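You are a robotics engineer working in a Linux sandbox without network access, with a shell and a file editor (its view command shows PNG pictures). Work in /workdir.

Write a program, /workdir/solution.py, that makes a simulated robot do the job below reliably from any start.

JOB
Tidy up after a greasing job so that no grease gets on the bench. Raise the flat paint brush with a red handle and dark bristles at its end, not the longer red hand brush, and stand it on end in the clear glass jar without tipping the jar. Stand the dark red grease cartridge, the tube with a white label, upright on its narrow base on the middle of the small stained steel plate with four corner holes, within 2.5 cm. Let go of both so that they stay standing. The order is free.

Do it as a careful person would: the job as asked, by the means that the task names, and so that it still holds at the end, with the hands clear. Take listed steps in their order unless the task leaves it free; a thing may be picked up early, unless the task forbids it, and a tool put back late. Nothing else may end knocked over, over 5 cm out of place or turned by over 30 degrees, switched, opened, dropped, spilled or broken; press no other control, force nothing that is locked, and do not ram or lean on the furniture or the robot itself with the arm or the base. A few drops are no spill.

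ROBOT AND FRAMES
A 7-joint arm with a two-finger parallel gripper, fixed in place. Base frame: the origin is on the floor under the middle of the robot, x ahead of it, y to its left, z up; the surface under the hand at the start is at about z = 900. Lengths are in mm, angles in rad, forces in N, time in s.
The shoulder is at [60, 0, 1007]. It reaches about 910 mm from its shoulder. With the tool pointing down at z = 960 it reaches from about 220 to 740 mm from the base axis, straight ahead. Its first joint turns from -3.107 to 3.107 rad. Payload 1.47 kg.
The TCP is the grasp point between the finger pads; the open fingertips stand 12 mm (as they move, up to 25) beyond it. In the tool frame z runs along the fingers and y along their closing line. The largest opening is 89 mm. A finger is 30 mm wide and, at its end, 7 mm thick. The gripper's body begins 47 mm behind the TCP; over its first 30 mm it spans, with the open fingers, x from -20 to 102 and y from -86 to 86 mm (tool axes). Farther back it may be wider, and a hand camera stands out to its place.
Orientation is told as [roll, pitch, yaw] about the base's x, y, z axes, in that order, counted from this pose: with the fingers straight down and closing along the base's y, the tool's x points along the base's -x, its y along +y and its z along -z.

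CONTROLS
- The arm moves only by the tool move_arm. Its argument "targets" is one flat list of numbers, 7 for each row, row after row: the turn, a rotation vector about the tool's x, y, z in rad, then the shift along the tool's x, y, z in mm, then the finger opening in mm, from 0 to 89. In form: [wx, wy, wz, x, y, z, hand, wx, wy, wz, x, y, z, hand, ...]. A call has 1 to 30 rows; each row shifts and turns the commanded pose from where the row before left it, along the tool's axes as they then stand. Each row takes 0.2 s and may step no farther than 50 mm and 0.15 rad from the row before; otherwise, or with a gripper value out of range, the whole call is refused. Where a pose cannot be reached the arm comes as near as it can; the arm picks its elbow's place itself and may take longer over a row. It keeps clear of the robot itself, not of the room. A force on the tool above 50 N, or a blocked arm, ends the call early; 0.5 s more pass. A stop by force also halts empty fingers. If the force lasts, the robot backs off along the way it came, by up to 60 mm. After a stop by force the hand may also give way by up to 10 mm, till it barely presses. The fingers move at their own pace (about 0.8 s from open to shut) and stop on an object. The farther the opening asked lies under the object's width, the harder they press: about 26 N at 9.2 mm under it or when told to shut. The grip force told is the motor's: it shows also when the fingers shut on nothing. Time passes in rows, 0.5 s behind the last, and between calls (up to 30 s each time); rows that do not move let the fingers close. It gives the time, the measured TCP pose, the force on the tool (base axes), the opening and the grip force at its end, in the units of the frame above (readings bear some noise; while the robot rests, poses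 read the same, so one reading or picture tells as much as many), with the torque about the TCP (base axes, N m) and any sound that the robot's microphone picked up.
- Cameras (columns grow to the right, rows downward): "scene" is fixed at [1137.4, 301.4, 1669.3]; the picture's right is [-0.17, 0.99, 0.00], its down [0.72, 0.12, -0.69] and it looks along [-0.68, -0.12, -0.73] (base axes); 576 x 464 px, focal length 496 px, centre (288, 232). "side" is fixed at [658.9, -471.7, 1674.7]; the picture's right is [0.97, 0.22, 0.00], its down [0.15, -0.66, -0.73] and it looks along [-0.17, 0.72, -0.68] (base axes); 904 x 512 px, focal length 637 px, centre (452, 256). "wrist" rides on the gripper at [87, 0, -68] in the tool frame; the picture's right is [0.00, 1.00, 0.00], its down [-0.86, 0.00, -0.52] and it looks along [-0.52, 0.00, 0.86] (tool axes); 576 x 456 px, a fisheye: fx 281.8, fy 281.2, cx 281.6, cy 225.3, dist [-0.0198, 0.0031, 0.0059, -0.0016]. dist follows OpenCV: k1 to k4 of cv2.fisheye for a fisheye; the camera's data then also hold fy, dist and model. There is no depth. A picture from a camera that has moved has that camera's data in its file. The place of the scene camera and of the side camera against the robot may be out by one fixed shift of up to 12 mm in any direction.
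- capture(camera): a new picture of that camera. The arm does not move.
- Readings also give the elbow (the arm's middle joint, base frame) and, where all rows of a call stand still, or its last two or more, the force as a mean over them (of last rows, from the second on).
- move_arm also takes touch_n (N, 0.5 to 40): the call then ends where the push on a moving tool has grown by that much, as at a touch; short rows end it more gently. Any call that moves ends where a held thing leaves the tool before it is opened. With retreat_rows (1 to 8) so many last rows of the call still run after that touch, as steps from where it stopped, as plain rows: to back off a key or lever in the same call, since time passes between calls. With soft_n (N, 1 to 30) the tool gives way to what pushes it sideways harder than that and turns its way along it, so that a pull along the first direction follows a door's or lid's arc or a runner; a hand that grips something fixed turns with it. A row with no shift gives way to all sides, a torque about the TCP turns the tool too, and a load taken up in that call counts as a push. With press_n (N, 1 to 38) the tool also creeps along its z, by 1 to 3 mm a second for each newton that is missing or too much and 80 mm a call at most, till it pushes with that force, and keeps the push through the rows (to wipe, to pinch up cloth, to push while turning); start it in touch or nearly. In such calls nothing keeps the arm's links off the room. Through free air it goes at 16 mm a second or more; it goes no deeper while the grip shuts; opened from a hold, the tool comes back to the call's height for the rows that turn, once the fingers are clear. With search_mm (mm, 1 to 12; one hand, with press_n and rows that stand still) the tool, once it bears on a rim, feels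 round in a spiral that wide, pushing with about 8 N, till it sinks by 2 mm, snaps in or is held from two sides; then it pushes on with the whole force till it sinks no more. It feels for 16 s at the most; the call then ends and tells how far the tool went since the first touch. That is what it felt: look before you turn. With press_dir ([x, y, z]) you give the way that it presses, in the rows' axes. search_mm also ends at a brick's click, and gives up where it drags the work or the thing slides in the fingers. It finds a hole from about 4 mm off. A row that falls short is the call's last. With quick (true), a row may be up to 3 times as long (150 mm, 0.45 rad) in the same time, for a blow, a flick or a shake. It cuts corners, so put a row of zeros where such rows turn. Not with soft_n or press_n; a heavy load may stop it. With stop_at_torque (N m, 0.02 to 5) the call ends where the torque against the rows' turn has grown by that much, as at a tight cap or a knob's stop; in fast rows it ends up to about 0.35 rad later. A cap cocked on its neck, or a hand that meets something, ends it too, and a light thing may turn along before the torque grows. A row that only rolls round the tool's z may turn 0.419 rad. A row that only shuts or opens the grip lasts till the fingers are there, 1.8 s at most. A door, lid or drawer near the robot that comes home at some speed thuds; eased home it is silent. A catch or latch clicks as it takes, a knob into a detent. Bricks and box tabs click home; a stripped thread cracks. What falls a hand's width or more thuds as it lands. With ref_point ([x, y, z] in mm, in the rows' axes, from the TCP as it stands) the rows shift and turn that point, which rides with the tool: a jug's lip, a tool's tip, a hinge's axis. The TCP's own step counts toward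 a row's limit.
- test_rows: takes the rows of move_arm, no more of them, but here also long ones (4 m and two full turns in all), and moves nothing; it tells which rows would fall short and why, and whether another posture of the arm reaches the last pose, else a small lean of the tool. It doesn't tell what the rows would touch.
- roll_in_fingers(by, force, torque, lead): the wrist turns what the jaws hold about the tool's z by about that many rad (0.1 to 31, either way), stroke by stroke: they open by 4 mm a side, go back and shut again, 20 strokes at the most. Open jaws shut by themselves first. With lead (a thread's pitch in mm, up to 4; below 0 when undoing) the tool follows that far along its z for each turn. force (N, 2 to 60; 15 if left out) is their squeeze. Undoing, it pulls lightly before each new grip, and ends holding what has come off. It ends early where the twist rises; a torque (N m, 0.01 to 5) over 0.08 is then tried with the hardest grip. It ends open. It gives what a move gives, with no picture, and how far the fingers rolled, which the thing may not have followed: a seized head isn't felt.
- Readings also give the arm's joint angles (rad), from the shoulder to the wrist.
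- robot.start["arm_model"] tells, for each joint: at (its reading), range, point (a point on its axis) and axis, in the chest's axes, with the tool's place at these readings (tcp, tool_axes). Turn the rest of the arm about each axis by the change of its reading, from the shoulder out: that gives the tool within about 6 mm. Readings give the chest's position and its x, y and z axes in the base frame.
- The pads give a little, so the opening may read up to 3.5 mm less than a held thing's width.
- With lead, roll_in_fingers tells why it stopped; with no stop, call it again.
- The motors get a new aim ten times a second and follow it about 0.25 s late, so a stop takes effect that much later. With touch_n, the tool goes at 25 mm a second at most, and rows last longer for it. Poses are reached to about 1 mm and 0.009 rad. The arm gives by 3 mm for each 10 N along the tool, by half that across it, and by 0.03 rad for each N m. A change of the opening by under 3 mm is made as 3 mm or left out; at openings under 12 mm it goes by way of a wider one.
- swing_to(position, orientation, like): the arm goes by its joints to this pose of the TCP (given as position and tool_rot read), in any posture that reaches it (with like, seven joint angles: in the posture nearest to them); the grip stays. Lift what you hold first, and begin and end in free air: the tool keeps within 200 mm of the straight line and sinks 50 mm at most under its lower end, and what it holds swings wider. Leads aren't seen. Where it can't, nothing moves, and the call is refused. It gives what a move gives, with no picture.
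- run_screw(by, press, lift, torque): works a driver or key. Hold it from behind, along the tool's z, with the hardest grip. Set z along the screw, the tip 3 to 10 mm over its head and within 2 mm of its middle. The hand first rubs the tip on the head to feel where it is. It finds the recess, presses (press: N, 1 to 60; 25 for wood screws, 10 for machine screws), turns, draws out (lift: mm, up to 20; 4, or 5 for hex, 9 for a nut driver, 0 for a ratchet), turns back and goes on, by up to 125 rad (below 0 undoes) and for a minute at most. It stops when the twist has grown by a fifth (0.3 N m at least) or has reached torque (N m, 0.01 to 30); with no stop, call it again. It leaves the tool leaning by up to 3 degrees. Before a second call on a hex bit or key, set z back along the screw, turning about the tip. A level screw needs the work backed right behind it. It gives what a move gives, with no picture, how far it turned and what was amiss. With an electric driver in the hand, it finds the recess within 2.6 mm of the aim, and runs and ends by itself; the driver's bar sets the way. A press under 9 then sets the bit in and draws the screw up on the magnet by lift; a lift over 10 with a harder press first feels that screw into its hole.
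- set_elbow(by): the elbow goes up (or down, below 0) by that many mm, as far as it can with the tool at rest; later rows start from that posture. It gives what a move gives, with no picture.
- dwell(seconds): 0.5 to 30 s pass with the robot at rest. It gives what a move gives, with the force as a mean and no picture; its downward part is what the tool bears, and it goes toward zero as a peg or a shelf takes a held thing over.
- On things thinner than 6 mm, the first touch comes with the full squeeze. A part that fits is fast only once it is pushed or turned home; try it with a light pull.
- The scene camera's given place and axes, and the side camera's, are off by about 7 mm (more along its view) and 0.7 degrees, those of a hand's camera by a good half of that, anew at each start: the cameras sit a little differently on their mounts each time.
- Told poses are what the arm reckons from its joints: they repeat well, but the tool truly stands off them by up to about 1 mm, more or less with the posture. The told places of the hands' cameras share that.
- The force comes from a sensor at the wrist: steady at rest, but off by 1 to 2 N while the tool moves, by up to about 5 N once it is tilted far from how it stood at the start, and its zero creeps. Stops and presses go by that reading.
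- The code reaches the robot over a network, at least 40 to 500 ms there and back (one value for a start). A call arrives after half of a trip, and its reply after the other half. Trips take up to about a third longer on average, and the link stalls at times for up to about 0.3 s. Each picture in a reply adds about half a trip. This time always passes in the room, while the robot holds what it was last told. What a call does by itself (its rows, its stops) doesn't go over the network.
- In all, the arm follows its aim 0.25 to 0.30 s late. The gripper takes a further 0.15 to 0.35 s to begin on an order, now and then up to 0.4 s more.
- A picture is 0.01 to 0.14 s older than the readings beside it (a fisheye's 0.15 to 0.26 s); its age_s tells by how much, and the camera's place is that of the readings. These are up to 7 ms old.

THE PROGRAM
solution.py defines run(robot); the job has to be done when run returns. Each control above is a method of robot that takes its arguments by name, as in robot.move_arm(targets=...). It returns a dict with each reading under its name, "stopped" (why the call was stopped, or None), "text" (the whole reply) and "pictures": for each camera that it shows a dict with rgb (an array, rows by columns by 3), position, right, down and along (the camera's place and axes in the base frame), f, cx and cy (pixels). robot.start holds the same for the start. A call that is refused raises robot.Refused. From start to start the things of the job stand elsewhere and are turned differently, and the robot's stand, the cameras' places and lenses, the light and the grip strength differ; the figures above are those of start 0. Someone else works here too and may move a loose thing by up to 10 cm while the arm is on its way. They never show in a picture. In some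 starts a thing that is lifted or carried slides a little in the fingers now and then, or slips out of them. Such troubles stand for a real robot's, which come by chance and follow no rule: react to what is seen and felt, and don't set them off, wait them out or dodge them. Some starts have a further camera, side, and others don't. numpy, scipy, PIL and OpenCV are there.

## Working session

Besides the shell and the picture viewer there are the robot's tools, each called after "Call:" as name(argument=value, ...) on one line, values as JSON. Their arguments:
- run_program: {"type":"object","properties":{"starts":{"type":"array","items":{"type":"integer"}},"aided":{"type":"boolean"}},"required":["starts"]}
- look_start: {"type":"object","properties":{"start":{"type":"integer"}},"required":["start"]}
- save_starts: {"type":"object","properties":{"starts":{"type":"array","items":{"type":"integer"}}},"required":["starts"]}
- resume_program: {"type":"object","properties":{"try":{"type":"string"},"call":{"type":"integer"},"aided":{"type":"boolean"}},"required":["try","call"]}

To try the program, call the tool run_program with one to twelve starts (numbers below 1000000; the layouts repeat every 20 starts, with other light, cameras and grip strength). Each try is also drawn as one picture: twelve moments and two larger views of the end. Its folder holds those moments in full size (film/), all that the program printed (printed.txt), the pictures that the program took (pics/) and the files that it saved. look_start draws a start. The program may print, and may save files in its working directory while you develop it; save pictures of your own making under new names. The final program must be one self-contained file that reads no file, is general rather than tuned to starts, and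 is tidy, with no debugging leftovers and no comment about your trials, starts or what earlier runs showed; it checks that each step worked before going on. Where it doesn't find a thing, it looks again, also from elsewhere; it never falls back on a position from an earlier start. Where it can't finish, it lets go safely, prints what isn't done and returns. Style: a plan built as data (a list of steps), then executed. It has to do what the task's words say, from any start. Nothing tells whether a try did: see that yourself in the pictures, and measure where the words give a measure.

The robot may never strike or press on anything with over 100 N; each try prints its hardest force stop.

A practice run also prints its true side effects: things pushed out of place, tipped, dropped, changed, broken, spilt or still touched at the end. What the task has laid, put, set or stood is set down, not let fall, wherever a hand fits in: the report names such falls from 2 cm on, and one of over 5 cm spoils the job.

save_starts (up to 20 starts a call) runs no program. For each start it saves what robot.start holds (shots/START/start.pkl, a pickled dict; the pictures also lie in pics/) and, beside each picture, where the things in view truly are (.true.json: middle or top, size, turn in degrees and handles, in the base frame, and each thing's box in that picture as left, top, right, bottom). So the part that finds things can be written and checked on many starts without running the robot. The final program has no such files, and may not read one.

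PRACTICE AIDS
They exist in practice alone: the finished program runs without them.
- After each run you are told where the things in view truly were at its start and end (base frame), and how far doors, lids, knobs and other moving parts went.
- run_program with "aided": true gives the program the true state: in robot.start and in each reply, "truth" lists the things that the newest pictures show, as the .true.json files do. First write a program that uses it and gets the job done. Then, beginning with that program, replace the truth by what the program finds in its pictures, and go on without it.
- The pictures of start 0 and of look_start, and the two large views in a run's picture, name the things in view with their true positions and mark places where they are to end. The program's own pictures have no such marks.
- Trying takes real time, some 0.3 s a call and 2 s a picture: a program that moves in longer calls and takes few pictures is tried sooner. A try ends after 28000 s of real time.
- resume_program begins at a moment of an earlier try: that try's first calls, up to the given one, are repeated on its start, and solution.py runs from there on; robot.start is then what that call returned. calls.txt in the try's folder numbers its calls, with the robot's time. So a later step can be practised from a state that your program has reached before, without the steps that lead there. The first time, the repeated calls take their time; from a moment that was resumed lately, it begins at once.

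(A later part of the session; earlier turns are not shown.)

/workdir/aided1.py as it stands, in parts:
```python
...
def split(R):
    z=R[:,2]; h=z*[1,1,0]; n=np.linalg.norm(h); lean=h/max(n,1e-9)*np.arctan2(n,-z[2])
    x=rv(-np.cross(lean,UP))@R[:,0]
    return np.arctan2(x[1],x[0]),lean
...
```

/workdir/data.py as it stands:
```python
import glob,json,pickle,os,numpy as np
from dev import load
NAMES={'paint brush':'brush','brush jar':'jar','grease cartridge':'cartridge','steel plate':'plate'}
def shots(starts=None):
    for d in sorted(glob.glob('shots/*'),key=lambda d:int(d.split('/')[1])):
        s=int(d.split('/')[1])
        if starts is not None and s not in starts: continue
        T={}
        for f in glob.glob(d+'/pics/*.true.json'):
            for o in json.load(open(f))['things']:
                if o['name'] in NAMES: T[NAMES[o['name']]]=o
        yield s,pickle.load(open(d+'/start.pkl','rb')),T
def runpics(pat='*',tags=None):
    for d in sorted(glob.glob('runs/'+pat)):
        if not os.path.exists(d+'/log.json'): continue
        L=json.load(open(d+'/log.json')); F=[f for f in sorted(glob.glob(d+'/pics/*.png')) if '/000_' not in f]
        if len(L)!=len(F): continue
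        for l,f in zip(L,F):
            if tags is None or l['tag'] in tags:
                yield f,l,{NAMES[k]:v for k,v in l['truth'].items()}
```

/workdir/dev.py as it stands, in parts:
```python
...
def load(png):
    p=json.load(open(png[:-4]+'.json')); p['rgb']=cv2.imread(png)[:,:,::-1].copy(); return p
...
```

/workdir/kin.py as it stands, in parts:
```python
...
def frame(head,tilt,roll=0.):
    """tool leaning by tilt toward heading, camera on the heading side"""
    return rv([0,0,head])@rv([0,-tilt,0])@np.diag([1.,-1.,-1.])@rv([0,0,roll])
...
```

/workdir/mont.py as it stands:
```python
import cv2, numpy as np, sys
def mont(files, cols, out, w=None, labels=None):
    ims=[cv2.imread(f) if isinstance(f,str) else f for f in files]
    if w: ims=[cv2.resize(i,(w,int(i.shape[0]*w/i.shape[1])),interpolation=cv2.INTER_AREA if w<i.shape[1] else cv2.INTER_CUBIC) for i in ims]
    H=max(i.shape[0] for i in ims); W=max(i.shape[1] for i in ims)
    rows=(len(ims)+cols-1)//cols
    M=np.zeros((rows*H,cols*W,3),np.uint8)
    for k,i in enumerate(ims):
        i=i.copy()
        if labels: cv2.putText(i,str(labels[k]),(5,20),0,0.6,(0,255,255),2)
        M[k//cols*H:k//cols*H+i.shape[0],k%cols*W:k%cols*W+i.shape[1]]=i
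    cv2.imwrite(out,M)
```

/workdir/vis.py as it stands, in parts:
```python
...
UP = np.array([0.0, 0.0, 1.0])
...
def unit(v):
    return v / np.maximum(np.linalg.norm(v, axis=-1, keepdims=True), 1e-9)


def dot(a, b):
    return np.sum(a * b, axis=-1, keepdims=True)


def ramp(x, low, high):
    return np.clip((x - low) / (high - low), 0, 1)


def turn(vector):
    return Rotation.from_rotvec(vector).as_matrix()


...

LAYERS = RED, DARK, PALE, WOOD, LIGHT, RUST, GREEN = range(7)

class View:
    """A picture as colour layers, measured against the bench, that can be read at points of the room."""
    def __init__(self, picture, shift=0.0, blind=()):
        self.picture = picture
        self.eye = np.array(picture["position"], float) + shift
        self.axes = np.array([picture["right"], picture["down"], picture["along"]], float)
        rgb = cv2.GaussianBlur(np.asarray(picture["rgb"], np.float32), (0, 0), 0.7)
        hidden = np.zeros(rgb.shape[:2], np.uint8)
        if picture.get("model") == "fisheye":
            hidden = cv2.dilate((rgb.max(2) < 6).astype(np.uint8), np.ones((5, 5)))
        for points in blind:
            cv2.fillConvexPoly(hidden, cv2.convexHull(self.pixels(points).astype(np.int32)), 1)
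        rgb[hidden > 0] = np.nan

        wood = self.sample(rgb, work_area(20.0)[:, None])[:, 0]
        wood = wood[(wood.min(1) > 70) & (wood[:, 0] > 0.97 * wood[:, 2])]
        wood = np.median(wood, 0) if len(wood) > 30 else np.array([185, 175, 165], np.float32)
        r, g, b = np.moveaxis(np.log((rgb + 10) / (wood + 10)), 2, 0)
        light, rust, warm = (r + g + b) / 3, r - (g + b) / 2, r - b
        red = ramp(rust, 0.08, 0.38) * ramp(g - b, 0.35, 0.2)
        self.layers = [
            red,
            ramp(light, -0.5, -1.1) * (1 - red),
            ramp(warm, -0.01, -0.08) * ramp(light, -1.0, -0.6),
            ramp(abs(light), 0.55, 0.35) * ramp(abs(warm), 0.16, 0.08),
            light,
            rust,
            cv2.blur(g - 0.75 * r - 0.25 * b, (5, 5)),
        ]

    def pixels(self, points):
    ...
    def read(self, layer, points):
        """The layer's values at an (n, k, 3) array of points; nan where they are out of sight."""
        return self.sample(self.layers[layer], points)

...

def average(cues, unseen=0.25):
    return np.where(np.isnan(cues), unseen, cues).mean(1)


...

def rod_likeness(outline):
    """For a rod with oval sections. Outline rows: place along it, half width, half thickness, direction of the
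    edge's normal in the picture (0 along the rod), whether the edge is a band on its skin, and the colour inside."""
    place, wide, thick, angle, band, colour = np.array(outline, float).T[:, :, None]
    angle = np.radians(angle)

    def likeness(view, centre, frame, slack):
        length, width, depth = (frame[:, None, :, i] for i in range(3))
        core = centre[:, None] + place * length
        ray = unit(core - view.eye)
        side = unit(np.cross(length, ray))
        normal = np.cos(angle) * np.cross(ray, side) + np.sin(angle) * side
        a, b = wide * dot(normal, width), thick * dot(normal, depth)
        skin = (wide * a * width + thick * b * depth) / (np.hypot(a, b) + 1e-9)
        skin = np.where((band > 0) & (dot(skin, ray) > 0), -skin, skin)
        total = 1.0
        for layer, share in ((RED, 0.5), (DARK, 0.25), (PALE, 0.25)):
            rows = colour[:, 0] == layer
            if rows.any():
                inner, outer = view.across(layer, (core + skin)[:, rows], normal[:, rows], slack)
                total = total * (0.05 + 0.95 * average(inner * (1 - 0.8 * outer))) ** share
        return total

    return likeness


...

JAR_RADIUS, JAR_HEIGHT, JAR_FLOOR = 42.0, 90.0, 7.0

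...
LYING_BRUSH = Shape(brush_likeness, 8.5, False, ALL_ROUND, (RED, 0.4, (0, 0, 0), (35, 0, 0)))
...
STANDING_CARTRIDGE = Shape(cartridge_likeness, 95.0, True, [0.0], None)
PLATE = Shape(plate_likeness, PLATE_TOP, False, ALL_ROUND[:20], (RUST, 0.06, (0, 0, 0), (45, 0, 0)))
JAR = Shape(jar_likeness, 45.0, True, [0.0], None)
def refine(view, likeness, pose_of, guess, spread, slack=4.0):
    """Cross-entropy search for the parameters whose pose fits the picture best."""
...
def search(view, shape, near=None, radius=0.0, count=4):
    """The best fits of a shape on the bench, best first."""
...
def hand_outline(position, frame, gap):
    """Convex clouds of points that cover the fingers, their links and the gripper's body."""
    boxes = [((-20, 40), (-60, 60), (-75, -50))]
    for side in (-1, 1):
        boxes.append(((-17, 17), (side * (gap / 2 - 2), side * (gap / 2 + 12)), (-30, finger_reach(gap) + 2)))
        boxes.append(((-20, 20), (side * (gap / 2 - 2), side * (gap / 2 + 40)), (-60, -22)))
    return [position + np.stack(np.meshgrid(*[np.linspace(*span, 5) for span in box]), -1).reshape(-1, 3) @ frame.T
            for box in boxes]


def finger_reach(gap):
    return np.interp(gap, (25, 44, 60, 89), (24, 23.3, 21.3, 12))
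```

View /workdir/view/a.png

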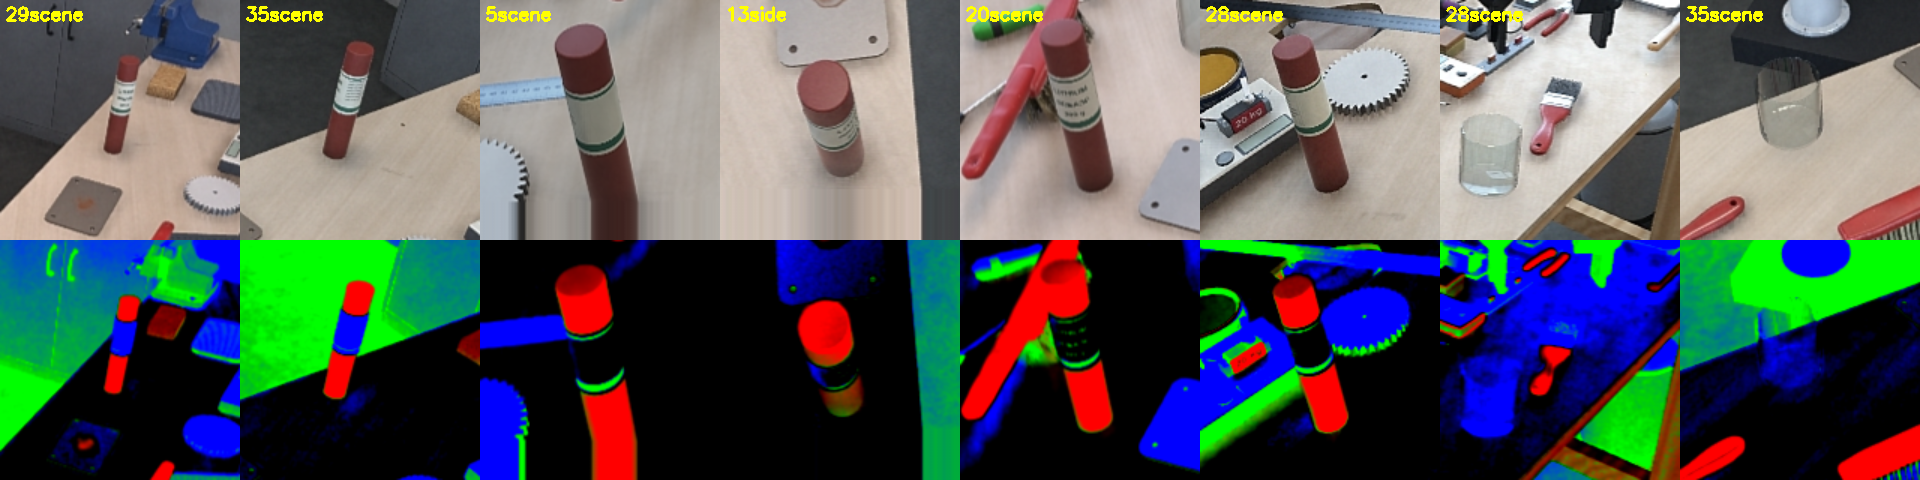

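```bash
cd /workdir && python3 - <<'E'
s=open('vis.py').read()
a=s.index('def rod_likeness'); b=s.index('JAR_RADIUS, JAR_HEIGHT')
s=s[:a]+'''OUTLINE, BAND, PATCH = range(3)


def rod_likeness(*parts):
    """For a rod with oval sections. Each part is a colour and rows of marks: the place along the rod, half width,
    half thickness, the way that the mark faces in the picture (0 degrees is along the rod), and its kind."""
    def part_likeness(view, centre, frame, slack, colour, marks):
        place, wide, thick, facing, kind = np.array(marks, float).T[:, :, None]
        length, width, depth = (frame[:, None, :, i] for i in range(3))
        core = centre[:, None] + place * length
        ray = unit(core - view.eye)
        side = unit(np.cross(length, ray))
        normal = np.cos(np.radians(facing)) * np.cross(ray, side) + np.sin(np.radians(facing)) * side
        a, b = wide * dot(normal, width), thick * dot(normal, depth)
        skin = (wide * a * width + thick * b * depth) / (np.hypot(a, b) + 1e-9)
        skin = np.where((kind != OUTLINE) & (dot(skin, ray) > 0), -skin, skin)
        inner, outer = view.across(colour, core + skin, normal, slack)
        return 0.03 + 0.97 * average(np.where(kind.T == PATCH, inner, inner * (1 - 0.8 * outer)))

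    def likeness(view, centre, frame, slack):
        return np.prod([part_likeness(view, centre, frame, slack, *part) for part in parts], 0) ** (1 / len(parts))

    return likeness


def flanks(*sections):
    return [(*section, facing, OUTLINE) for section in sections for facing in (-90, 90)]


def across(section, facing, kind):
    return [(*section, facing + off, kind) for off in (-14, 0, 14)]


HANDLE = (RED, flanks((-96, 13, 7), (-88, 14.2, 7), (-78, 14.7, 7), (-60, 13, 7), (-45, 10.5, 7), (-33, 9.5, 7),
                      (-20, 11, 7), (-10, 16, 7), (0, 20, 7), (11, 23, 7))
          + [(-97 - 13 * np.cos(a), 13 * abs(np.sin(a)), 4, 180 + np.degrees(a), OUTLINE) for a in (-.8, -.3, .3, .8)]
          + across((17, 10, 8), 0, BAND))
FERRULE = (PLAIN, across((17, 10, 8), 180, BAND) + across((36, 20, 8), 0, PATCH) + across((54, 10, 8), 0, BAND))
BRISTLES = (DARK, flanks((64, 25, 7), (80, 25, 6), (96, 25, 5)) + across((54, 10, 8), 180, BAND)
            + across((80, 20, 6), 0, PATCH) + across((108, 10, 3), 0, OUTLINE))
brush_likeness = rod_likeness(HANDLE, FERRULE, BRISTLES)

TUBE = 18.3, 18.3
cartridge_likeness = rod_likeness(
    (RED, flanks(*[(place, *TUBE) for place in (-88, -70, -50, -32, -16)])
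     + across((-95, *TUBE), 180, OUTLINE) + across((-9, *TUBE), 0, BAND)),
    (PLAIN, across((14, *TUBE), 0, PATCH) + across((28, *TUBE), 0, PATCH) + across((42, *TUBE), 0, PATCH)),
    (RED, flanks(*[(place, *TUBE) for place in (65, 77, 89)])
     + across((95, *TUBE), 0, OUTLINE) + across((58, *TUBE), 180, BAND)),
)

'''+s[b:]
s=s.replace("RED, DARK, PALE, WOOD","RED, DARK, PLAIN, WOOD")
s=s.replace('''            ramp(light, -0.5, -1.1) * (1 - red),
            ramp(warm, -0.01, -0.08) * ramp(light, -1.0, -0.6),
''','''            ramp(light, -0.4, -1.0) * (1 - red),
            ramp(light, -1.2, -0.7) * (1 - red),
''')
s=s.replace("unseen=0.25","unseen=0.3")
open('vis.py','w').write(s)
E
cat > ev2.py <<'E'
import sys,time
from vis import *
from data import *
from dev import load
from multiprocessing import Pool
cv2.setNumThreads(1)
SH={'brush':LYING_BRUSH,'cartridge':STANDING_CARTRIDGE,'plate':PLATE,'jar':JAR}
TAGS={'brush':['look paint brush','over brush','at brush','look brush jar'],'cartridge':['look steel plate','look grease cartridge','over cart','at cart','end'],'plate':['look steel plate','look grease cartridge','over plate','on plate','end'],'jar':['look brush jar','beside jar','back from jar']}
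def rot_of(rpy): return Rotation.from_euler('xyz',rpy).as_matrix()@np.diag([-1.,1.,-1.])
def wview(f,l): return View(load(f),blind=hand_outline(np.array(l['position']),rot_of(l['tool_rot']),l['gap']))
def one(a):
    n,f,l,T=a
    v=wview(f,l); c=np.array(T[n]['centre'])
    F=search(v,SH[n],c+[20,-20,0],220)
    d=[np.linalg.norm((x.centre-c)[:2]) for x in F]
    good=[x for x,e in zip(F,d) if e<25]; bad=[x.score for x,e in zip(F,d) if e>=40]
    R=rot_of(l['tool_rot']); h=unit(R[:,0]*[1,1,0]); 
    e=good[0].centre-c if good else np.zeros(3)
    return n,l['tag'],f.split('/')[1][-1],good[0].score if good else 0,bad[0] if bad else 0,e@h,e@np.cross(UP,h)
if __name__=='__main__':
    J=[(n,f,l,T) for n in sys.argv[1].split(',') for f,l,T in runpics('00[56]*',TAGS[n]) if l['cam']=='wrist' and T[n]['tilt']<3]
    R=Pool(2).map(one,J)
    for n in sys.argv[1].split(','):
        for t in TAGS[n]:
            print(n,t,' '.join(f"[{r[2]}:{r[3]:.2f}/{r[4]:.2f} {r[5]:.0f},{r[6]:.0f}]" for r in R if r[:2]==(n,t)))
E
time OMP_NUM_THREADS=1 python3 ev2.py brush,cartridge,plate,jar; time OMP_NUM_THREADS=1 python3 ev1.py brush,cartridge 30
```

```text
brush look paint brush [0:0.86/0.30 -1,2] [0:0.89/0.47 -2,2] [0:0.91/0.44 -1,2] [1:0.93/0.36 5,4] [6:0.91/0.39 2,4] [8:0.95/0.45 2,2] [8:0.94/0.46 2,2] [0:0.87/0.30 -1,2] [2:0.93/0.32 3,-1] [3:0.90/0.47 -2,2] [3:0.88/0.43 -2,1] [4:0.86/0.34 -0,3] [5:0.76/0.43 -3,0] [7:0.94/0.45 -0,3]
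brush over brush [0:0.86/0.35 3,0] [0:0.87/0.51 3,0] [0:0.81/0.42 3,-0] [0:0.80/0.43 2,-1] [1:0.99/0.35 7,4] [6:0.89/0.41 7,0] [6:0.84/0.51 7,-0] [8:0.86/0.41 9,1] [8:0.85/0.42 8,0] [0:0.87/0.37 3,0] [2:0.90/0.39 7,0] [3:0.93/0.49 2,2] [3:0.95/0.36 1,2] [4:0.92/0.39 2,2] [5:0.70/0.43 -0,-1] [5:0.74/0.46 1,-1] [7:0.79/0.45 4,3]
brush at brush [0:0.41/0.48 4,1] [0:0.00/0.47 0,0] [0:0.00/0.47 0,0] [0:0.46/0.46 -9,-3] [1:0.45/0.45 5,3] [6:0.00/0.46 0,0] [6:0.42/0.54 3,1] [8:0.42/0.45 5,-0] [8:0.43/0.43 5,-0] [0:0.60/0.44 5,-1] [2:0.63/0.45 8,-0] [3:0.58/0.40 2,2] [3:0.58/0.40 1,6] [4:0.58/0.41 2,5] [5:0.00/0.47 0,0] [5:0.55/0.43 0,0] [7:0.45/0.45 8,-9]
brush look brush jar [0:0.82/0.30 -1,8] [0:0.88/0.51 -4,12] [1:0.88/0.35 5,4] [6:0.91/0.37 1,7] [8:0.93/0.29 2,6] [0:0.82/0.32 -1,9] [2:0.85/0.35 -0,-0] [3:0.89/0.36 -1,3] [4:0.87/0.29 -0,7] [5:0.78/0.51 -3,-3] [7:0.87/0.52 -4,10]
cartridge look steel plate [0:0.57/0.41 -3,1] [1:0.61/0.32 2,3] [6:0.63/0.34 2,-2] [8:0.77/0.50 -0,-5] [0:0.59/0.41 -3,0] [2:0.44/0.42 5,2] [3:0.76/0.38 -2,-2] [4:0.71/0.42 0,1] [5:0.85/0.44 3,4] [7:0.63/0.35 2,3]
cartridge look grease cartridge [0:0.00/0.44 0,0] [1:0.58/0.42 0,2] [6:0.00/0.42 0,0] [8:0.60/0.42 -3,-1] [0:0.00/0.37 0,0] [2:0.60/0.37 -0,-1] [3:0.47/0.42 -1,-0] [4:0.52/0.42 -2,-0] [5:0.45/0.42 -2,-1] [7:0.57/0.41 -0,0]
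cartridge over cart [0:0.55/0.45 1,-1] [1:0.59/0.36 2,5] [6:0.50/0.36 1,1] [8:0.64/0.48 10,0] [0:0.56/0.39 0,-1] [2:0.53/0.42 3,1] [3:0.66/0.34 -2,0] [4:0.63/0.34 -0,1] [5:0.52/0.44 -1,0] [7:0.52/0.36 2,3]
cartridge at cart [0:0.59/0.44 1,-2] [1:0.66/0.38 1,4] [6:0.60/0.37 2,0] [8:0.48/0.42 2,2] [0:0.59/0.44 1,-1] [2:0.61/0.38 2,0] [3:0.69/0.37 -3,0] [4:0.67/0.38 -1,1] [5:0.64/0.39 -2,0] [7:0.61/0.47 2,2]
cartridge end [0:0.64/0.30 -2,0] [1:0.66/0.32 1,4] [6:0.63/0.29 -0,1] [8:0.51/0.40 5,-0] [0:0.63/0.32 -2,0] [2:0.47/0.30 1,0] [3:0.64/0.29 -2,-0] [4:0.59/0.32 -2,2] [5:0.51/0.32 -0,1]
plate look steel plate [0:0.79/0.34 -3,3] [1:0.80/0.27 6,6] [6:0.77/0.28 5,3] [8:0.74/0.36 5,4] [0:0.81/0.36 -0,2] [2:0.79/0.34 4,-0] [3:0.76/0.34 -1,0] [4:0.78/0.24 4,1] [5:0.79/0.34 -0,2] [7:0.82/0.35 3,5]
plate look grease cartridge [0:0.76/0.40 1,-0] [1:0.88/0.38 6,5] [6:0.39/0.33 10,5] [8:0.00/0.40 0,0] [0:0.79/0.41 -2,1] [2:0.94/0.39 -0,-4] [3:0.00/0.24 0,0] [4:0.00/0.33 0,0] [5:0.21/0.17 -3,11] [7:0.65/0.35 3,6] [7:0.00/0.37 0,0]
plate over plate [0:0.59/0.22 -1,1] [1:0.67/0.24 1,5] [6:0.73/0.22 2,3] [8:0.28/0.35 6,18] [0:0.50/0.24 3,0] [2:0.73/0.37 2,1] [3:0.90/0.24 -1,1] [4:0.58/0.25 -0,3] [5:0.69/0.25 1,1] [7:0.00/0.34 0,0]
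plate on plate [0:0.59/0.22 0,5] [1:0.68/0.20 3,4] [6:0.64/0.21 2,3] [8:0.32/0.35 4,3] [0:0.56/0.24 -1,-1] [2:0.76/0.22 2,2] [3:0.83/0.27 -1,1] [4:0.62/0.29 0,2] [5:0.68/0.24 -1,3]
plate end [0:0.41/0.28 10,10] [1:0.49/0.29 6,3] [6:0.45/0.24 14,4] [8:0.73/0.34 5,-1] [0:0.40/0.31 10,10] [2:0.45/0.33 4,-3] [3:0.67/0.34 2,1] [4:0.37/0.19 1,9] [5:0.55/0.34 3,2]
jar look brush jar [0:0.97/0.30 -2,1] [0:0.98/0.30 -2,2] [1:0.99/0.22 3,4] [1:0.46/0.24 4,6] [6:0.98/0.39 2,1] [6:0.62/0.39 2,-0] [8:0.99/0.21 3,0] [8:0.63/0.21 2,-1] [0:0.96/0.30 -3,1] [0:0.74/0.31 -3,1] [2:0.77/0.22 0,-0] [2:0.54/0.22 1,-0] [3:0.97/0.24 0,1] [3:0.71/0.26 0,1] [4:0.97/0.21 1,3] [4:0.66/0.23 0,0] [5:0.99/0.27 -2,2] [5:0.73/0.25 -1,1] [7:0.99/0.23 2,4] [7:0.75/0.22 1,2]
jar beside jar [0:0.00/0.23 0,0] [1:0.19/0.23 5,3] [6:0.18/0.16 -2,1] [8:0.22/0.25 7,1] [0:0.30/0.24 3,4] [2:0.31/0.18 -6,1] [3:0.26/0.26 -0,-3] [4:0.30/0.22 1,-1] [5:0.33/0.33 5,2] [7:0.32/0.36 2,3]
jar back from jar [0:0.00/0.22 0,0] [1:0.21/0.23 5,-1] [6:0.22/0.27 -4,9] [8:0.29/0.30 11,5] [0:0.00/0.23 0,0] [2:0.19/0.16 1,1] [3:0.21/0.24 -8,5] [4:0.21/0.28 -6,2] [5:0.00/0.25 0,0] [7:0.00/0.27 0,0]
brush 60 good [0.54 0.71 0.76 0.79 0.97] bad [0.52 0.56 0.6 ] err [11.2 23.4 35.4] t 2.1
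    28 scene [ 0.54 15.21] 0.53 [275. 873.]
cartridge 60 good [0.48 0.73 0.83 0.88 0.95] bad [0.43 0.51 0.71] err [11.6 30.6 38.6] t 0.8
    29 scene [ 0.48 11.38] 0.71 [ 62. 592.]
real	0m37.434s
user	1m11.229s
sys	0m1.767s

real	1m19.964s
user	2m10.364s
sys	0m16.918s
```

```bash
cd /workdir && cat > ov.py <<'E'
from vis import *
from data import *
from dev import load
from mont import mont
from ev2 import wview
def overlay(v,like,centre,frame,base=None):
    im=v.picture['rgb'][:,:,::-1].copy()
    L=(np.nan_to_num(np.dstack([v.layers[PLAIN]*.5,v.layers[DARK]*.6,v.layers[RED]]),nan=1)*255).astype(np.uint8)
    pts=[]; old=v.read
    def rd(layer,P): pts.append(P[0]); return old(layer,P)
    v.read=rd; sc=like(v,centre[None],frame[None],2.0)[0]; v.read=old
    for P in pts:
        for u in v.pixels(P):
            for i in (im,L): cv2.circle(i,tuple(int(round(x)) for x in u),1,(0,255,255),-1)
    return im,L,sc
if __name__=='__main__':
    from ev2 import SH
    A=[];Lb=[]
    for pat,tag,n in [('005_start6','over cart','cartridge'),('006_start2','look steel plate','cartridge'),('006_start2','over brush','brush'),('006_start2','at brush','brush'),('005_start8','over plate','plate'),('006_start0','beside jar','jar')]:
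        f,l,T=list(runpics(pat,[tag]))[-1]; v=wview(f,l); c=np.array(T[n]['centre'])
        F=search(v,SH[n],c,12)
        if not F: continue
        im,L,sc=overlay(v,SH[n].likeness,F[0].centre,F[0].frame); A+=[im,L]; Lb+=[f'{tag} {sc:.2f}','']
    mont(A,4,'view/a.png',labels=Lb,w=500)
E
python3 ov.py
```

```text
(no output)
```

View /workdir/view/a.png

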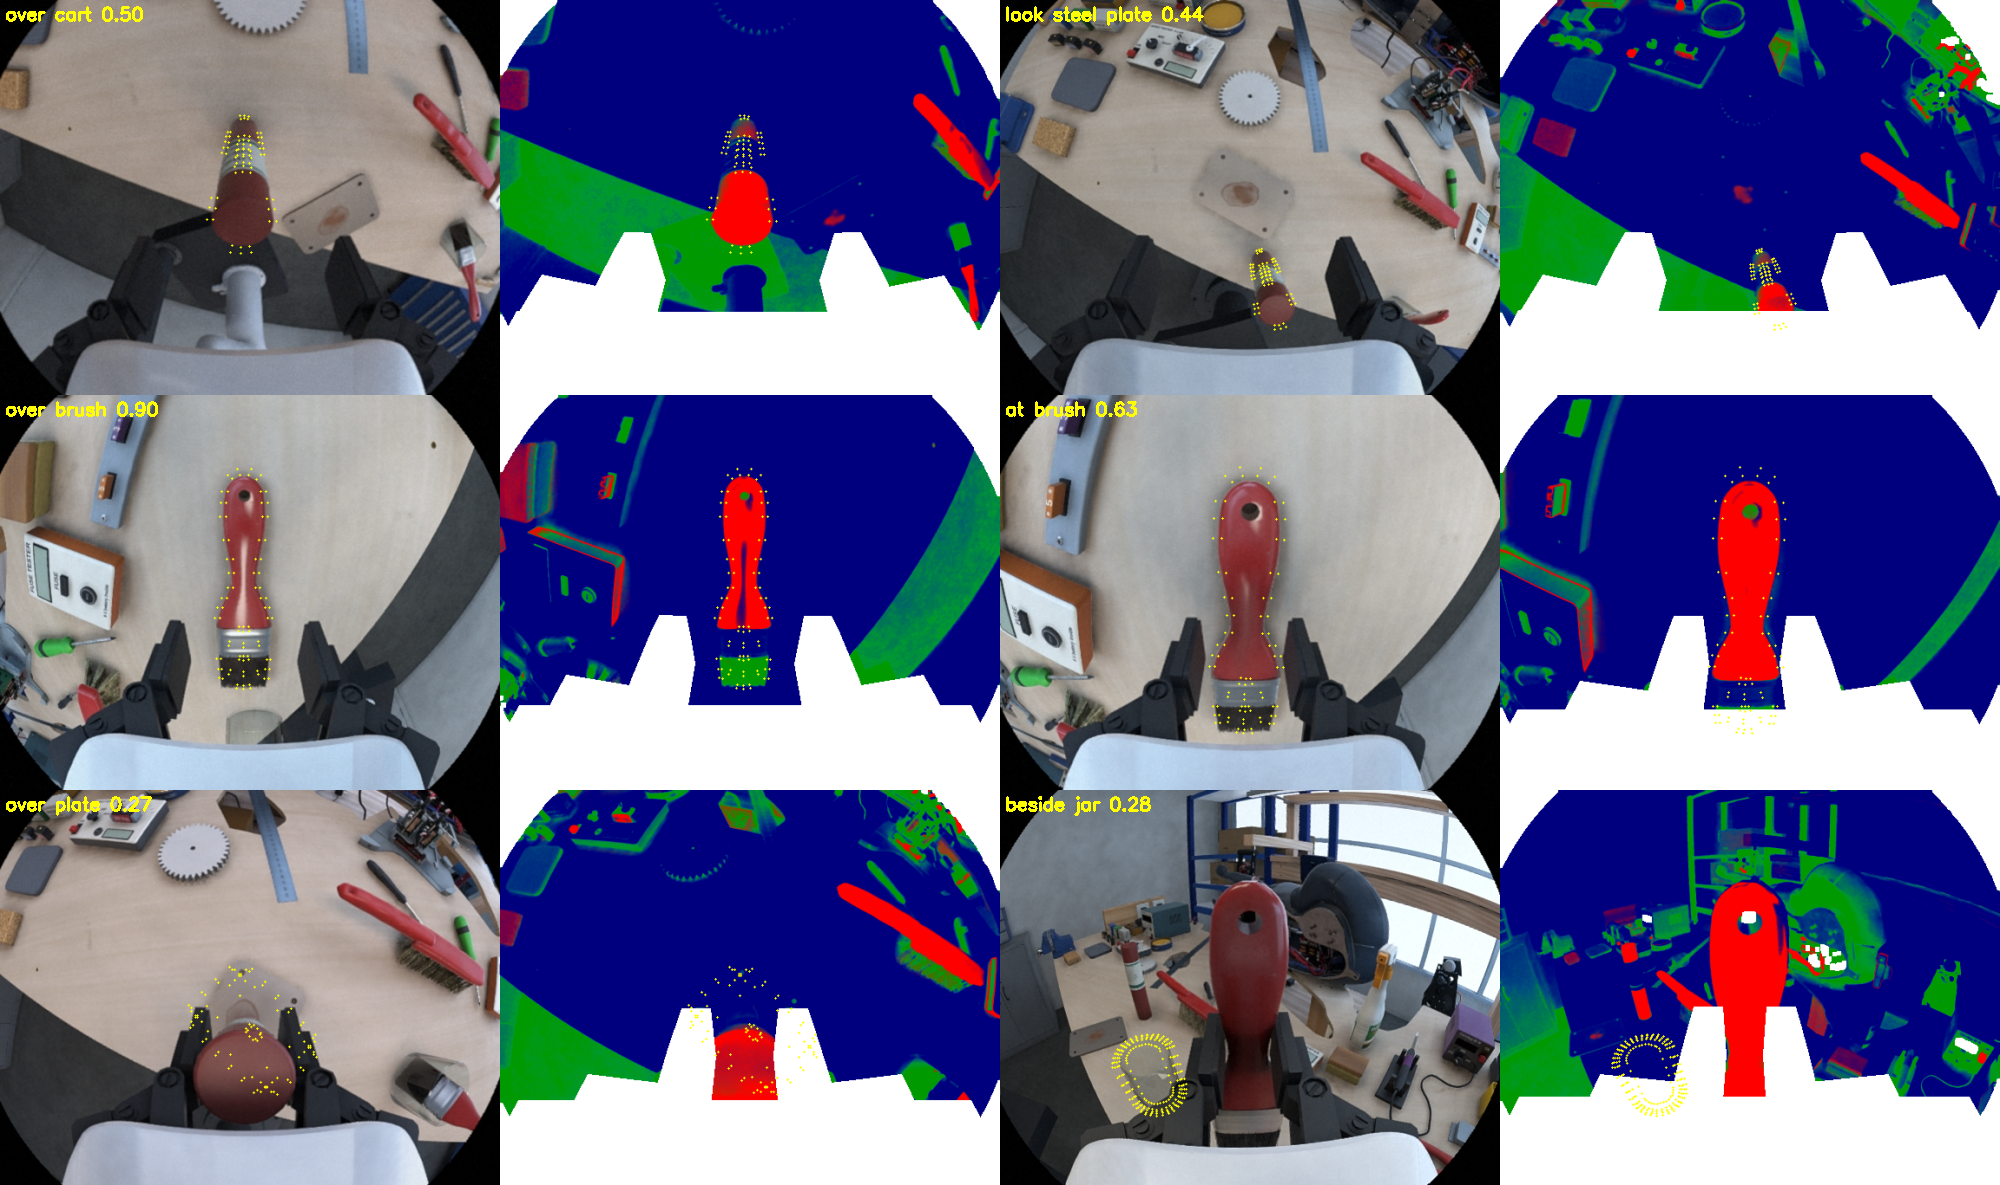

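```bash
cd /workdir && python3 - <<'E'
s=open('vis.py').read()
s=s.replace("red = ramp(rust, 0.08, 0.38)","red = ramp(rust, 0.06, 0.28)")
s=s.replace("boxes = [((-20, 40), (-60, 60), (-75, -50))]","boxes = [((-20, 40), (-40, 40), (-80, -56))]")
s=s.replace("((-20, 20), (side * (gap / 2 - 2), side * (gap / 2 + 40)), (-60, -22))","((-18, 18), (side * (gap / 2 + 2), side * (gap / 2 + 32)), (-60, -27))")
s=s.replace("hidden = cv2.dilate((rgb.max(2) < 6).astype(np.uint8), np.ones((5, 5)))","""rows, columns = np.indices(hidden.shape)
            hidden[np.hypot(columns - picture["cx"], rows - picture["cy"]) > 1.08 * picture["f"]] = 1""")
open('vis.py','w').write(s)
E
python3 ov.py; cat > fing.py <<'E'
from vis import *
from data import *
from dev import load
from mont import mont
from ev2 import rot_of
A=[];Lb=[]
for f,l,T in runpics('006*',['at brush','over brush','look steel plate']):
    key=(f.split('/')[1][-1],l['tag'])
    if key in Lb: continue
    v=View(load(f)); p=np.array(l['position']); R=rot_of(l['tool_rot']); g=l['gap']; z=finger_reach(g)
    im=cv2.resize(v.picture['rgb'][230:380,150:420,::-1],None,fx=2,fy=2,interpolation=cv2.INTER_CUBIC)
    im=(255*(im/255)**.6).astype(np.uint8)
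    for sd in (-1,1):
        P=np.array([(-15,sd*g/2,z-30),(-15,sd*g/2,z),(15,sd*g/2,z),(15,sd*(g/2+7),z),(15,sd*(g/2+7),z-25)])
        u=(v.pixels(p+P@R.T)-[150,230])*2+.5
        cv2.polylines(im,[(u*16).astype(np.int32)],False,(0,255,0),1,cv2.LINE_AA,4)
    A.append(im); Lb.append(key)
mont(A,3,'view/b.png',labels=Lb)
E
python3 fing.py
```

```text
(no output)
```

View /workdir/view/b.png

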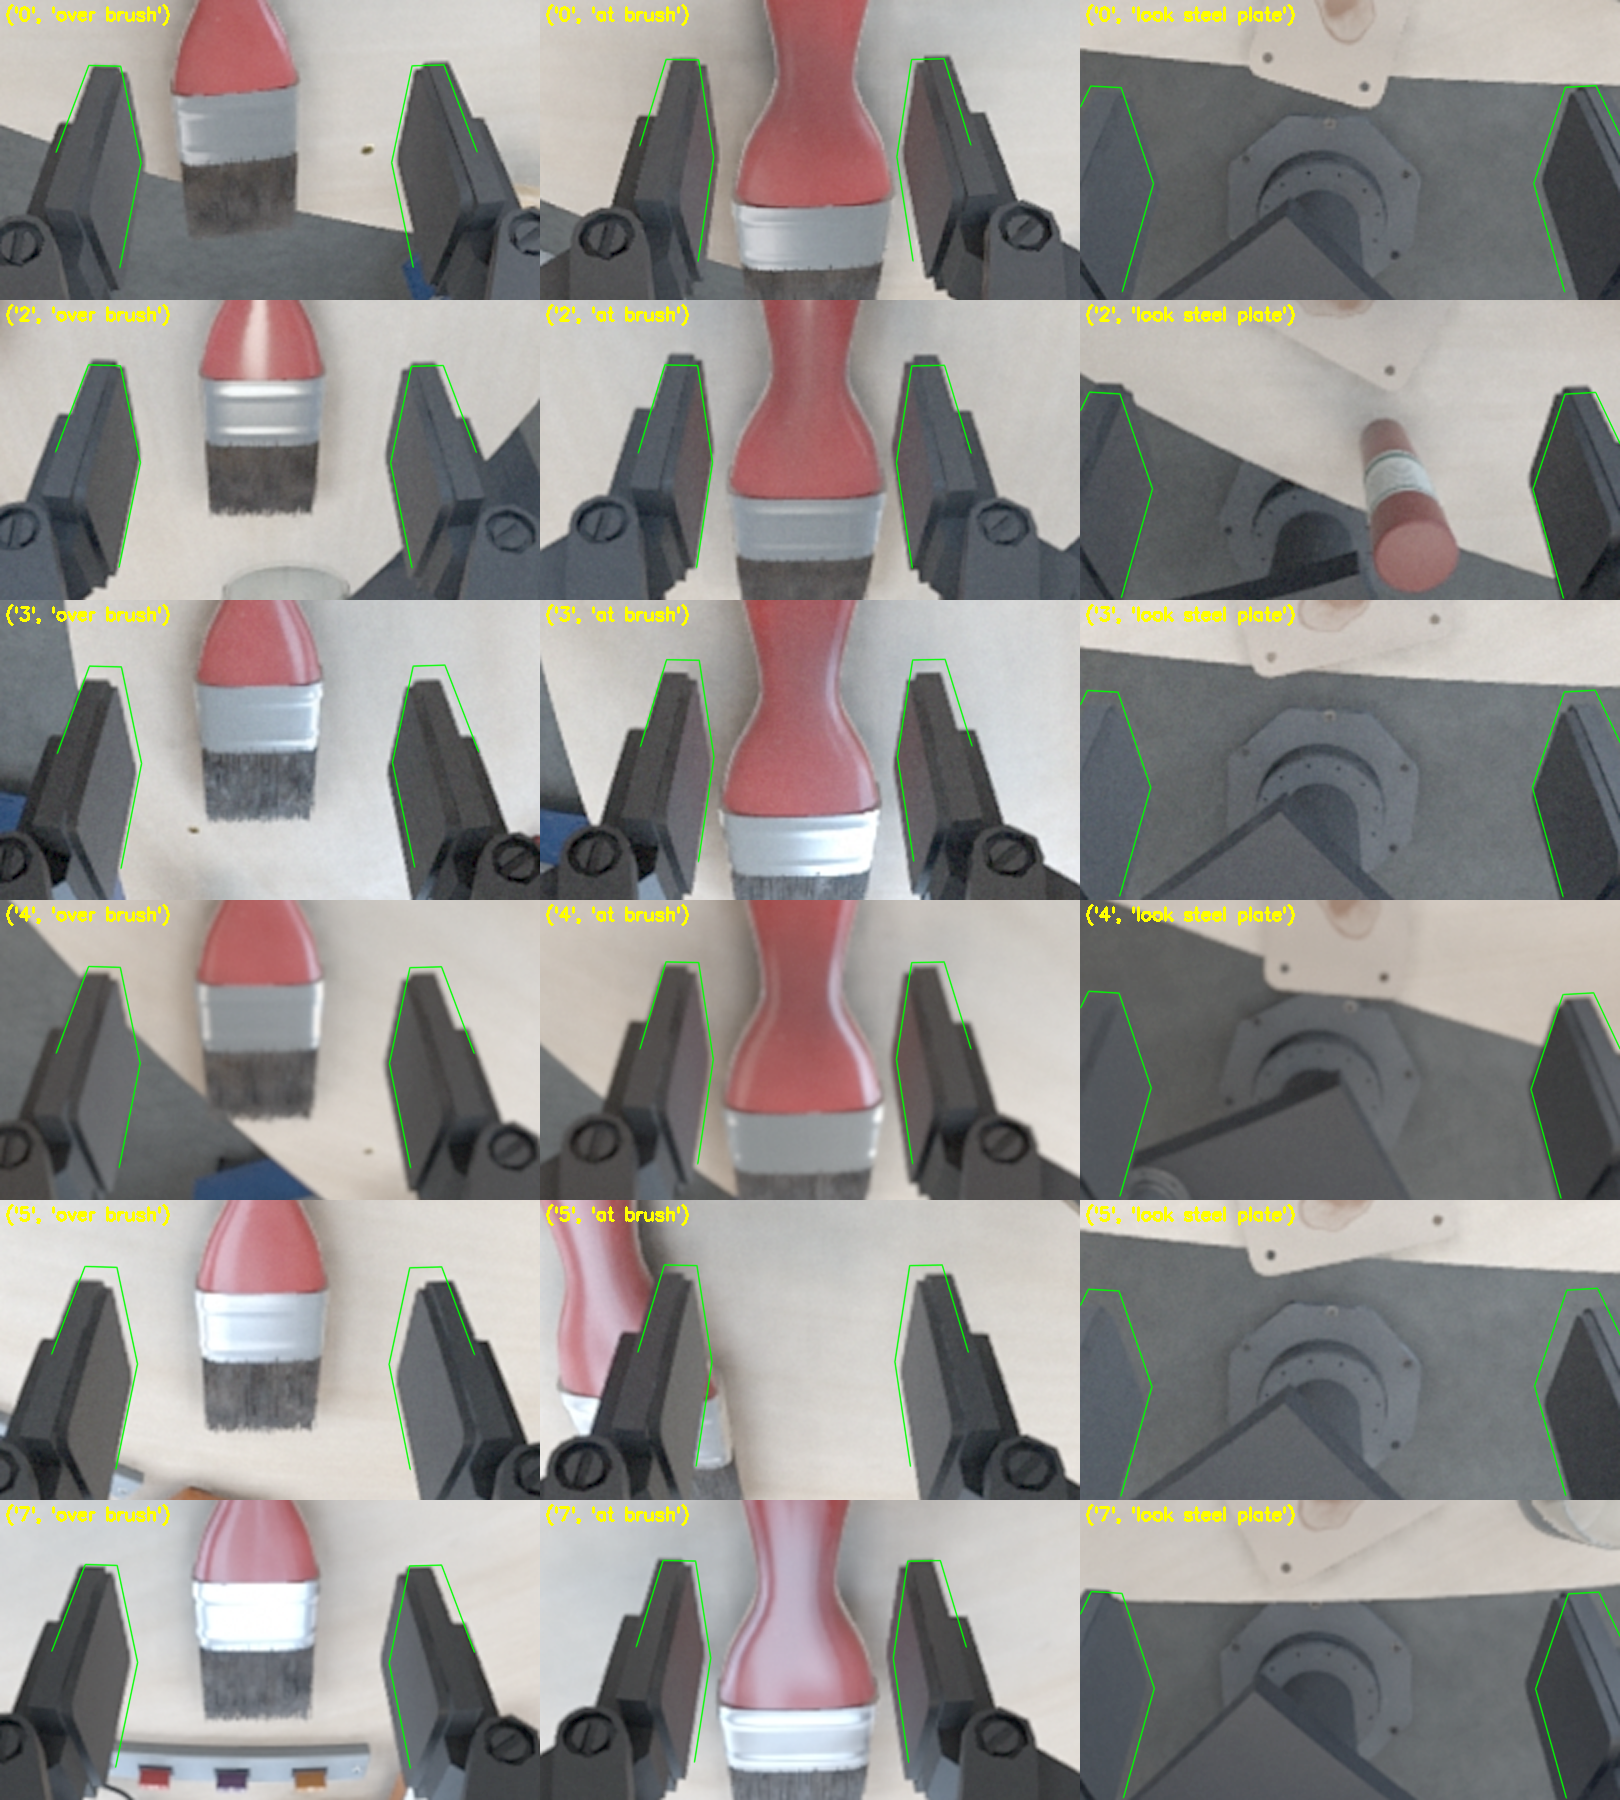

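```bash
cd /workdir && cat > ev3.py <<'E'
from vis import *
from data import *
from dev import load
from ev2 import rot_of,wview
np.set_printoptions(precision=1,suppress=True,linewidth=200)
handle_likeness=rod_likeness(HANDLE)
def inhand(v,like,p,R,c,F,pivot,spread):
    def pose_of(q):
        W=turn(q[:,3:4]*[0,1,0]); 
        return p+(pivot+W@(c-pivot)+q[:,:3])@R.T,R@W@F
    f=refine(v,like,pose_of,[0,0,0,0],spread,slack=3)
    return f.score,R.T@(f.centre-p),R.T@f.frame
last=None
for f,l,T in runpics('00[56]*',['gripped brush','lifted brush','turned brush','beside jar','above jar']):
    if l['cam']!='wrist' or l['gap']<10: continue
    p=np.array(l['position']); R=rot_of(l['tool_rot']); v=wview(f,l)
    b=T['brush']; tc=R.T@(np.array(b['centre'])-p); th=R.T@(np.array(b['handles'][0])-p); ax=unit(tc-th)
    if l['tag']=='gripped brush':
        n=R.T@UP; e=unit(np.cross([0,1,0],n)); e=e*np.sign(-e[0]); F=np.column_stack([e,np.cross(n,e),n]); g=n*(908.5-p[2]); c=g+38*e
        s,c0,F0=inhand(v,handle_likeness,p,R,c,F,g,(4,2,2,1e-6)); t0=tc,ax
        print(f.split('/')[1],'ref',round(s,2),c0,'nominal',c,'true',tc,'pitch',round(np.degrees(np.arcsin(e[2])),1),round(np.degrees(np.arcsin(ax[2])),1))
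    s,c1,F1=inhand(v,handle_likeness,p,R,c0,F0,g,(4,.5,3,.08))
    tip=(c1+110*F1[:,0])-(c0+110*F0[:,0]); ttip=tc+110*ax-(t0[0]+110*t0[1])
    print('   ',l['tag'][:6],round(s,2),'dpitch',round(np.degrees(np.arcsin(F1[2,0])-np.arcsin(F0[2,0])),1),'true',round(np.degrees(np.arcsin(ax[2])-np.arcsin(t0[1][2])),1),'tip',tip,ttip)
E
python3 ev3.py
```

```text
005_start1 ref 0.7 [-32.8  -2.6  19.3] nominal [-38.    0.   16.8] true [-37.5   0.3  17.3] pitch 0.0 0.0
    grippe 0.7 dpitch 2.7 true 0.0 tip [0.2 0.1 4.9] [0. 0. 0.]
    lifted 0.72 dpitch 2.5 true 0.0 tip [ 0.8 -0.5  4.5] [ 0.1 -0.6  0. ]
    turned 0.68 dpitch 2.0 true -1.2 tip [-0.1 -0.8  3.7] [-0.7  0.5 -2.4]
    beside 0.67 dpitch 1.9 true -1.6 tip [-1.  -0.7  1.6] [-0.5  0.4 -4.9]
    above  0.74 dpitch 2.0 true -0.9 tip [-0.8 -1.3  2.5] [-0.4  0.5 -2.5]
005_start6 ref 0.63 [-34.4   0.5  21. ] nominal [-38.   -0.1  16.5] true [-37.5  -0.3  17. ] pitch 0.0 -0.0
    grippe 0.65 dpitch 2.9 true 0.0 tip [ 0.7 -0.2  4.8] [0. 0. 0.]
    lifted 0.67 dpitch 1.6 true -1.0 tip [-0.3 -0.3  3.4] [ 0.4  0.2 -1.9]
    turned 0.67 dpitch 2.0 true -1.0 tip [-0.3  0.1  3.2] [ 0.3  0.9 -3. ]
    beside 0.68 dpitch 0.2 true -0.9 tip [-1.2 -1.1  0.6] [ 0.9  0.9 -2.1]
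    above  0.68 dpitch 2.2 true -0.2 tip [-1.2 -0.6  4. ] [-0.2 -1.3 -0.1]
005_start8 ref 0.65 [-34.4   0.4  24.1] nominal [-38.    0.   16.7] true [-38.1  -0.4  17.2] pitch 0.1 0.1
    grippe 0.66 dpitch 3.6 true 0.0 tip [ 1.  -0.6  5.9] [0. 0. 0.]
    lifted 0.67 dpitch -12.7 true -0.1 tip [  9.3   1.1 -14.2] [ 4.3 -1.1 34.3]
005_start8 ref 0.64 [-34.2   0.4  24.4] nominal [-38.   -0.1  17.1] true [-37.7  -0.2  17.6] pitch 0.1 0.1
    grippe 0.66 dpitch 3.4 true 0.0 tip [ 1.  -0.6  5.6] [0. 0. 0.]
    lifted 0.7 dpitch 2.9 true -0.1 tip [ 0.4 -0.4  4. ] [-1.1  0.2 -1.4]
    turned 0.65 dpitch 1.1 true -0.1 tip [-0.1 -0.1  1.4] [-0.6  0.9 -0.2]
    beside 0.69 dpitch 2.1 true -0.7 tip [-0.4 -0.5  1.8] [-0.2 -0.9 -2.2]
    above  0.69 dpitch 2.4 true -0.6 tip [-0.8 -0.1  2.5] [-1.3 -0.4 -1.7]
006_start0 ref 0.67 [-33.1   1.   16.7] nominal [-37.9  -0.1  15.9] true [-37.3   0.4  16.4] pitch 0.2 0.2
    grippe 0.67 dpitch 1.8 true 0.0 tip [0.2 0.2 3.4] [0. 0. 0.]
    lifted 0.67 dpitch 1.1 true -1.0 tip [-0.6  0.3  2. ] [-0.6 -0.5 -2.7]
    turned 0.66 dpitch 1.0 true -0.1 tip [-0.3  0.4  1.6] [-0.6  1.5 -0.9]
    beside 0.65 dpitch 0.4 true -0.3 tip [-1.   0.1  0.8] [ 0.4 -0.1  0.1]
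    above  0.63 dpitch 1.2 true -0.8 tip [-0.8  0.   2.6] [ 0.3 -0.5 -0.7]
006_start2 ref 0.7 [-35.5  -0.1  20.7] nominal [-38.    0.   16.1] true [-38.4  -0.4  16.6] pitch -0.1 -0.1
    grippe 0.7 dpitch 2.2 true 0.0 tip [0.3 0.1 4.2] [0. 0. 0.]
    lifted 0.7 dpitch 2.0 true -0.1 tip [0.1 0.2 3.9] [-0.2 -1.9 -0.1]
    turned 0.65 dpitch 1.6 true -0.6 tip [0.1 0.9 3.2] [ 0.3 -0.9 -1.8]
    beside 0.67 dpitch 0.9 true -0.8 tip [-1.3  0.4  1.4] [ 0.5  0.6 -1.6]
    above  0.68 dpitch 0.6 true -0.8 tip [-1.3  0.4  0.8] [-0.1  0.1 -1.7]
006_start3 ref 0.6 [-36.   -0.6  16.5] nominal [-38.   -0.1  16.1] true [-37.6   0.7  16.6] pitch 0.1 0.1
    grippe 0.61 dpitch 2.5 true 0.0 tip [ 0.4 -0.2  4.3] [0. 0. 0.]
    lifted 0.65 dpitch 1.3 true -1.1 tip [-0.   0.1  2.2] [ 0.1 -0.2 -2.9]
006_start3 ref 0.61 [-35.9  -0.3  15.9] nominal [-38.    0.   16.1] true [-37.6  -0.2  16.6] pitch 0.2 0.2
    grippe 0.61 dpitch 2.5 true 0.0 tip [ 0.4 -0.2  4.4] [0. 0. 0.]
    lifted 0.64 dpitch 1.4 true -1.0 tip [0.  0.5 2.4] [-0.2  1.  -2.9]
    turned 0.61 dpitch 0.5 true -0.1 tip [0.2 0.4 1.3] [ 0.7  1.5 -0.5]
    beside 0.62 dpitch 6.5 true 3.7 tip [-0.3  0.3 14.2] [-0.2  1.5 10.7]
    above  0.65 dpitch 6.7 true 4.5 tip [ 0.1  0.1 14.7] [ 0.6  1.1 12.9]
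006_start4 ref 0.59 [-35.8  -0.9  17.9] nominal [-38.   -0.   17.1] true [-37.9   0.4  17.6] pitch 0.1 0.1
    grippe 0.6 dpitch 2.0 true 0.0 tip [ 0.4 -0.1  3.6] [0. 0. 0.]
    lifted 0.64 dpitch 1.1 true -0.1 tip [0.5 0.4 2.2] [-0.2 -1.8 -0.3]
    turned 0.7 dpitch -0.5 true -0.8 tip [-0.7 -0.2 -0.8] [-1.  -2.9 -2.5]
    beside 0.63 dpitch 2.5 true -0.8 tip [-1.3 -0.2  4. ] [-1.8 -4.3 -2.3]
    above  0.63 dpitch 2.1 true -1.0 tip [-1.2  0.   3.1] [-0.8 -2.9 -2.3]
006_start5 ref 0.68 [-30.7   0.6  10.5] nominal [-38.    0.   16.5] true [-37.7  -0.4  17. ] pitch -0.1 -0.1
    grippe 0.63 dpitch 1.6 true 0.0 tip [-0.   0.1  3.1] [0. 0. 0.]
    lifted 0.63 dpitch 1.1 true -0.9 tip [-0.2 -0.1  2.6] [-0.1  0.3 -2. ]
    turned 0.6 dpitch 0.9 true -0.7 tip [-1.  -0.6  2.1] [ 0.2  0.5 -1.2]
    beside 0.63 dpitch 1.8 true -0.8 tip [-2.  -0.2  2.4] [-0.1  1.5 -1.6]
    above  0.64 dpitch 3.0 true -0.8 tip [-1.  -0.6  4.6] [ 0.3  1.3 -1. ]
006_start7 ref 0.63 [-34.2  -0.1  20.1] nominal [-38.    0.   16.4] true [-37.2   0.1  16.9] pitch 0.1 0.1
    grippe 0.64 dpitch 1.6 true 0.0 tip [ 0.3 -0.2  2.7] [0. 0. 0.]
    lifted 0.64 dpitch -0.5 true -1.0 tip [-0.4 -0.7 -1.2] [-0.   0.6 -2.8]
    turned 0.66 dpitch 0.9 true -0.2 tip [ 0.9 -1.3 -0.1] [ 0.1  2.  -1.1]
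    beside 0.63 dpitch 1.1 true -0.9 tip [-0.8 -1.8 -0.1] [ 0.2 -0.5 -1.6]
    above  0.7 dpitch 0.6 true -0.7 tip [-1.1 -1.5  0.1] [ 0.3 -0.3 -0.9]
```

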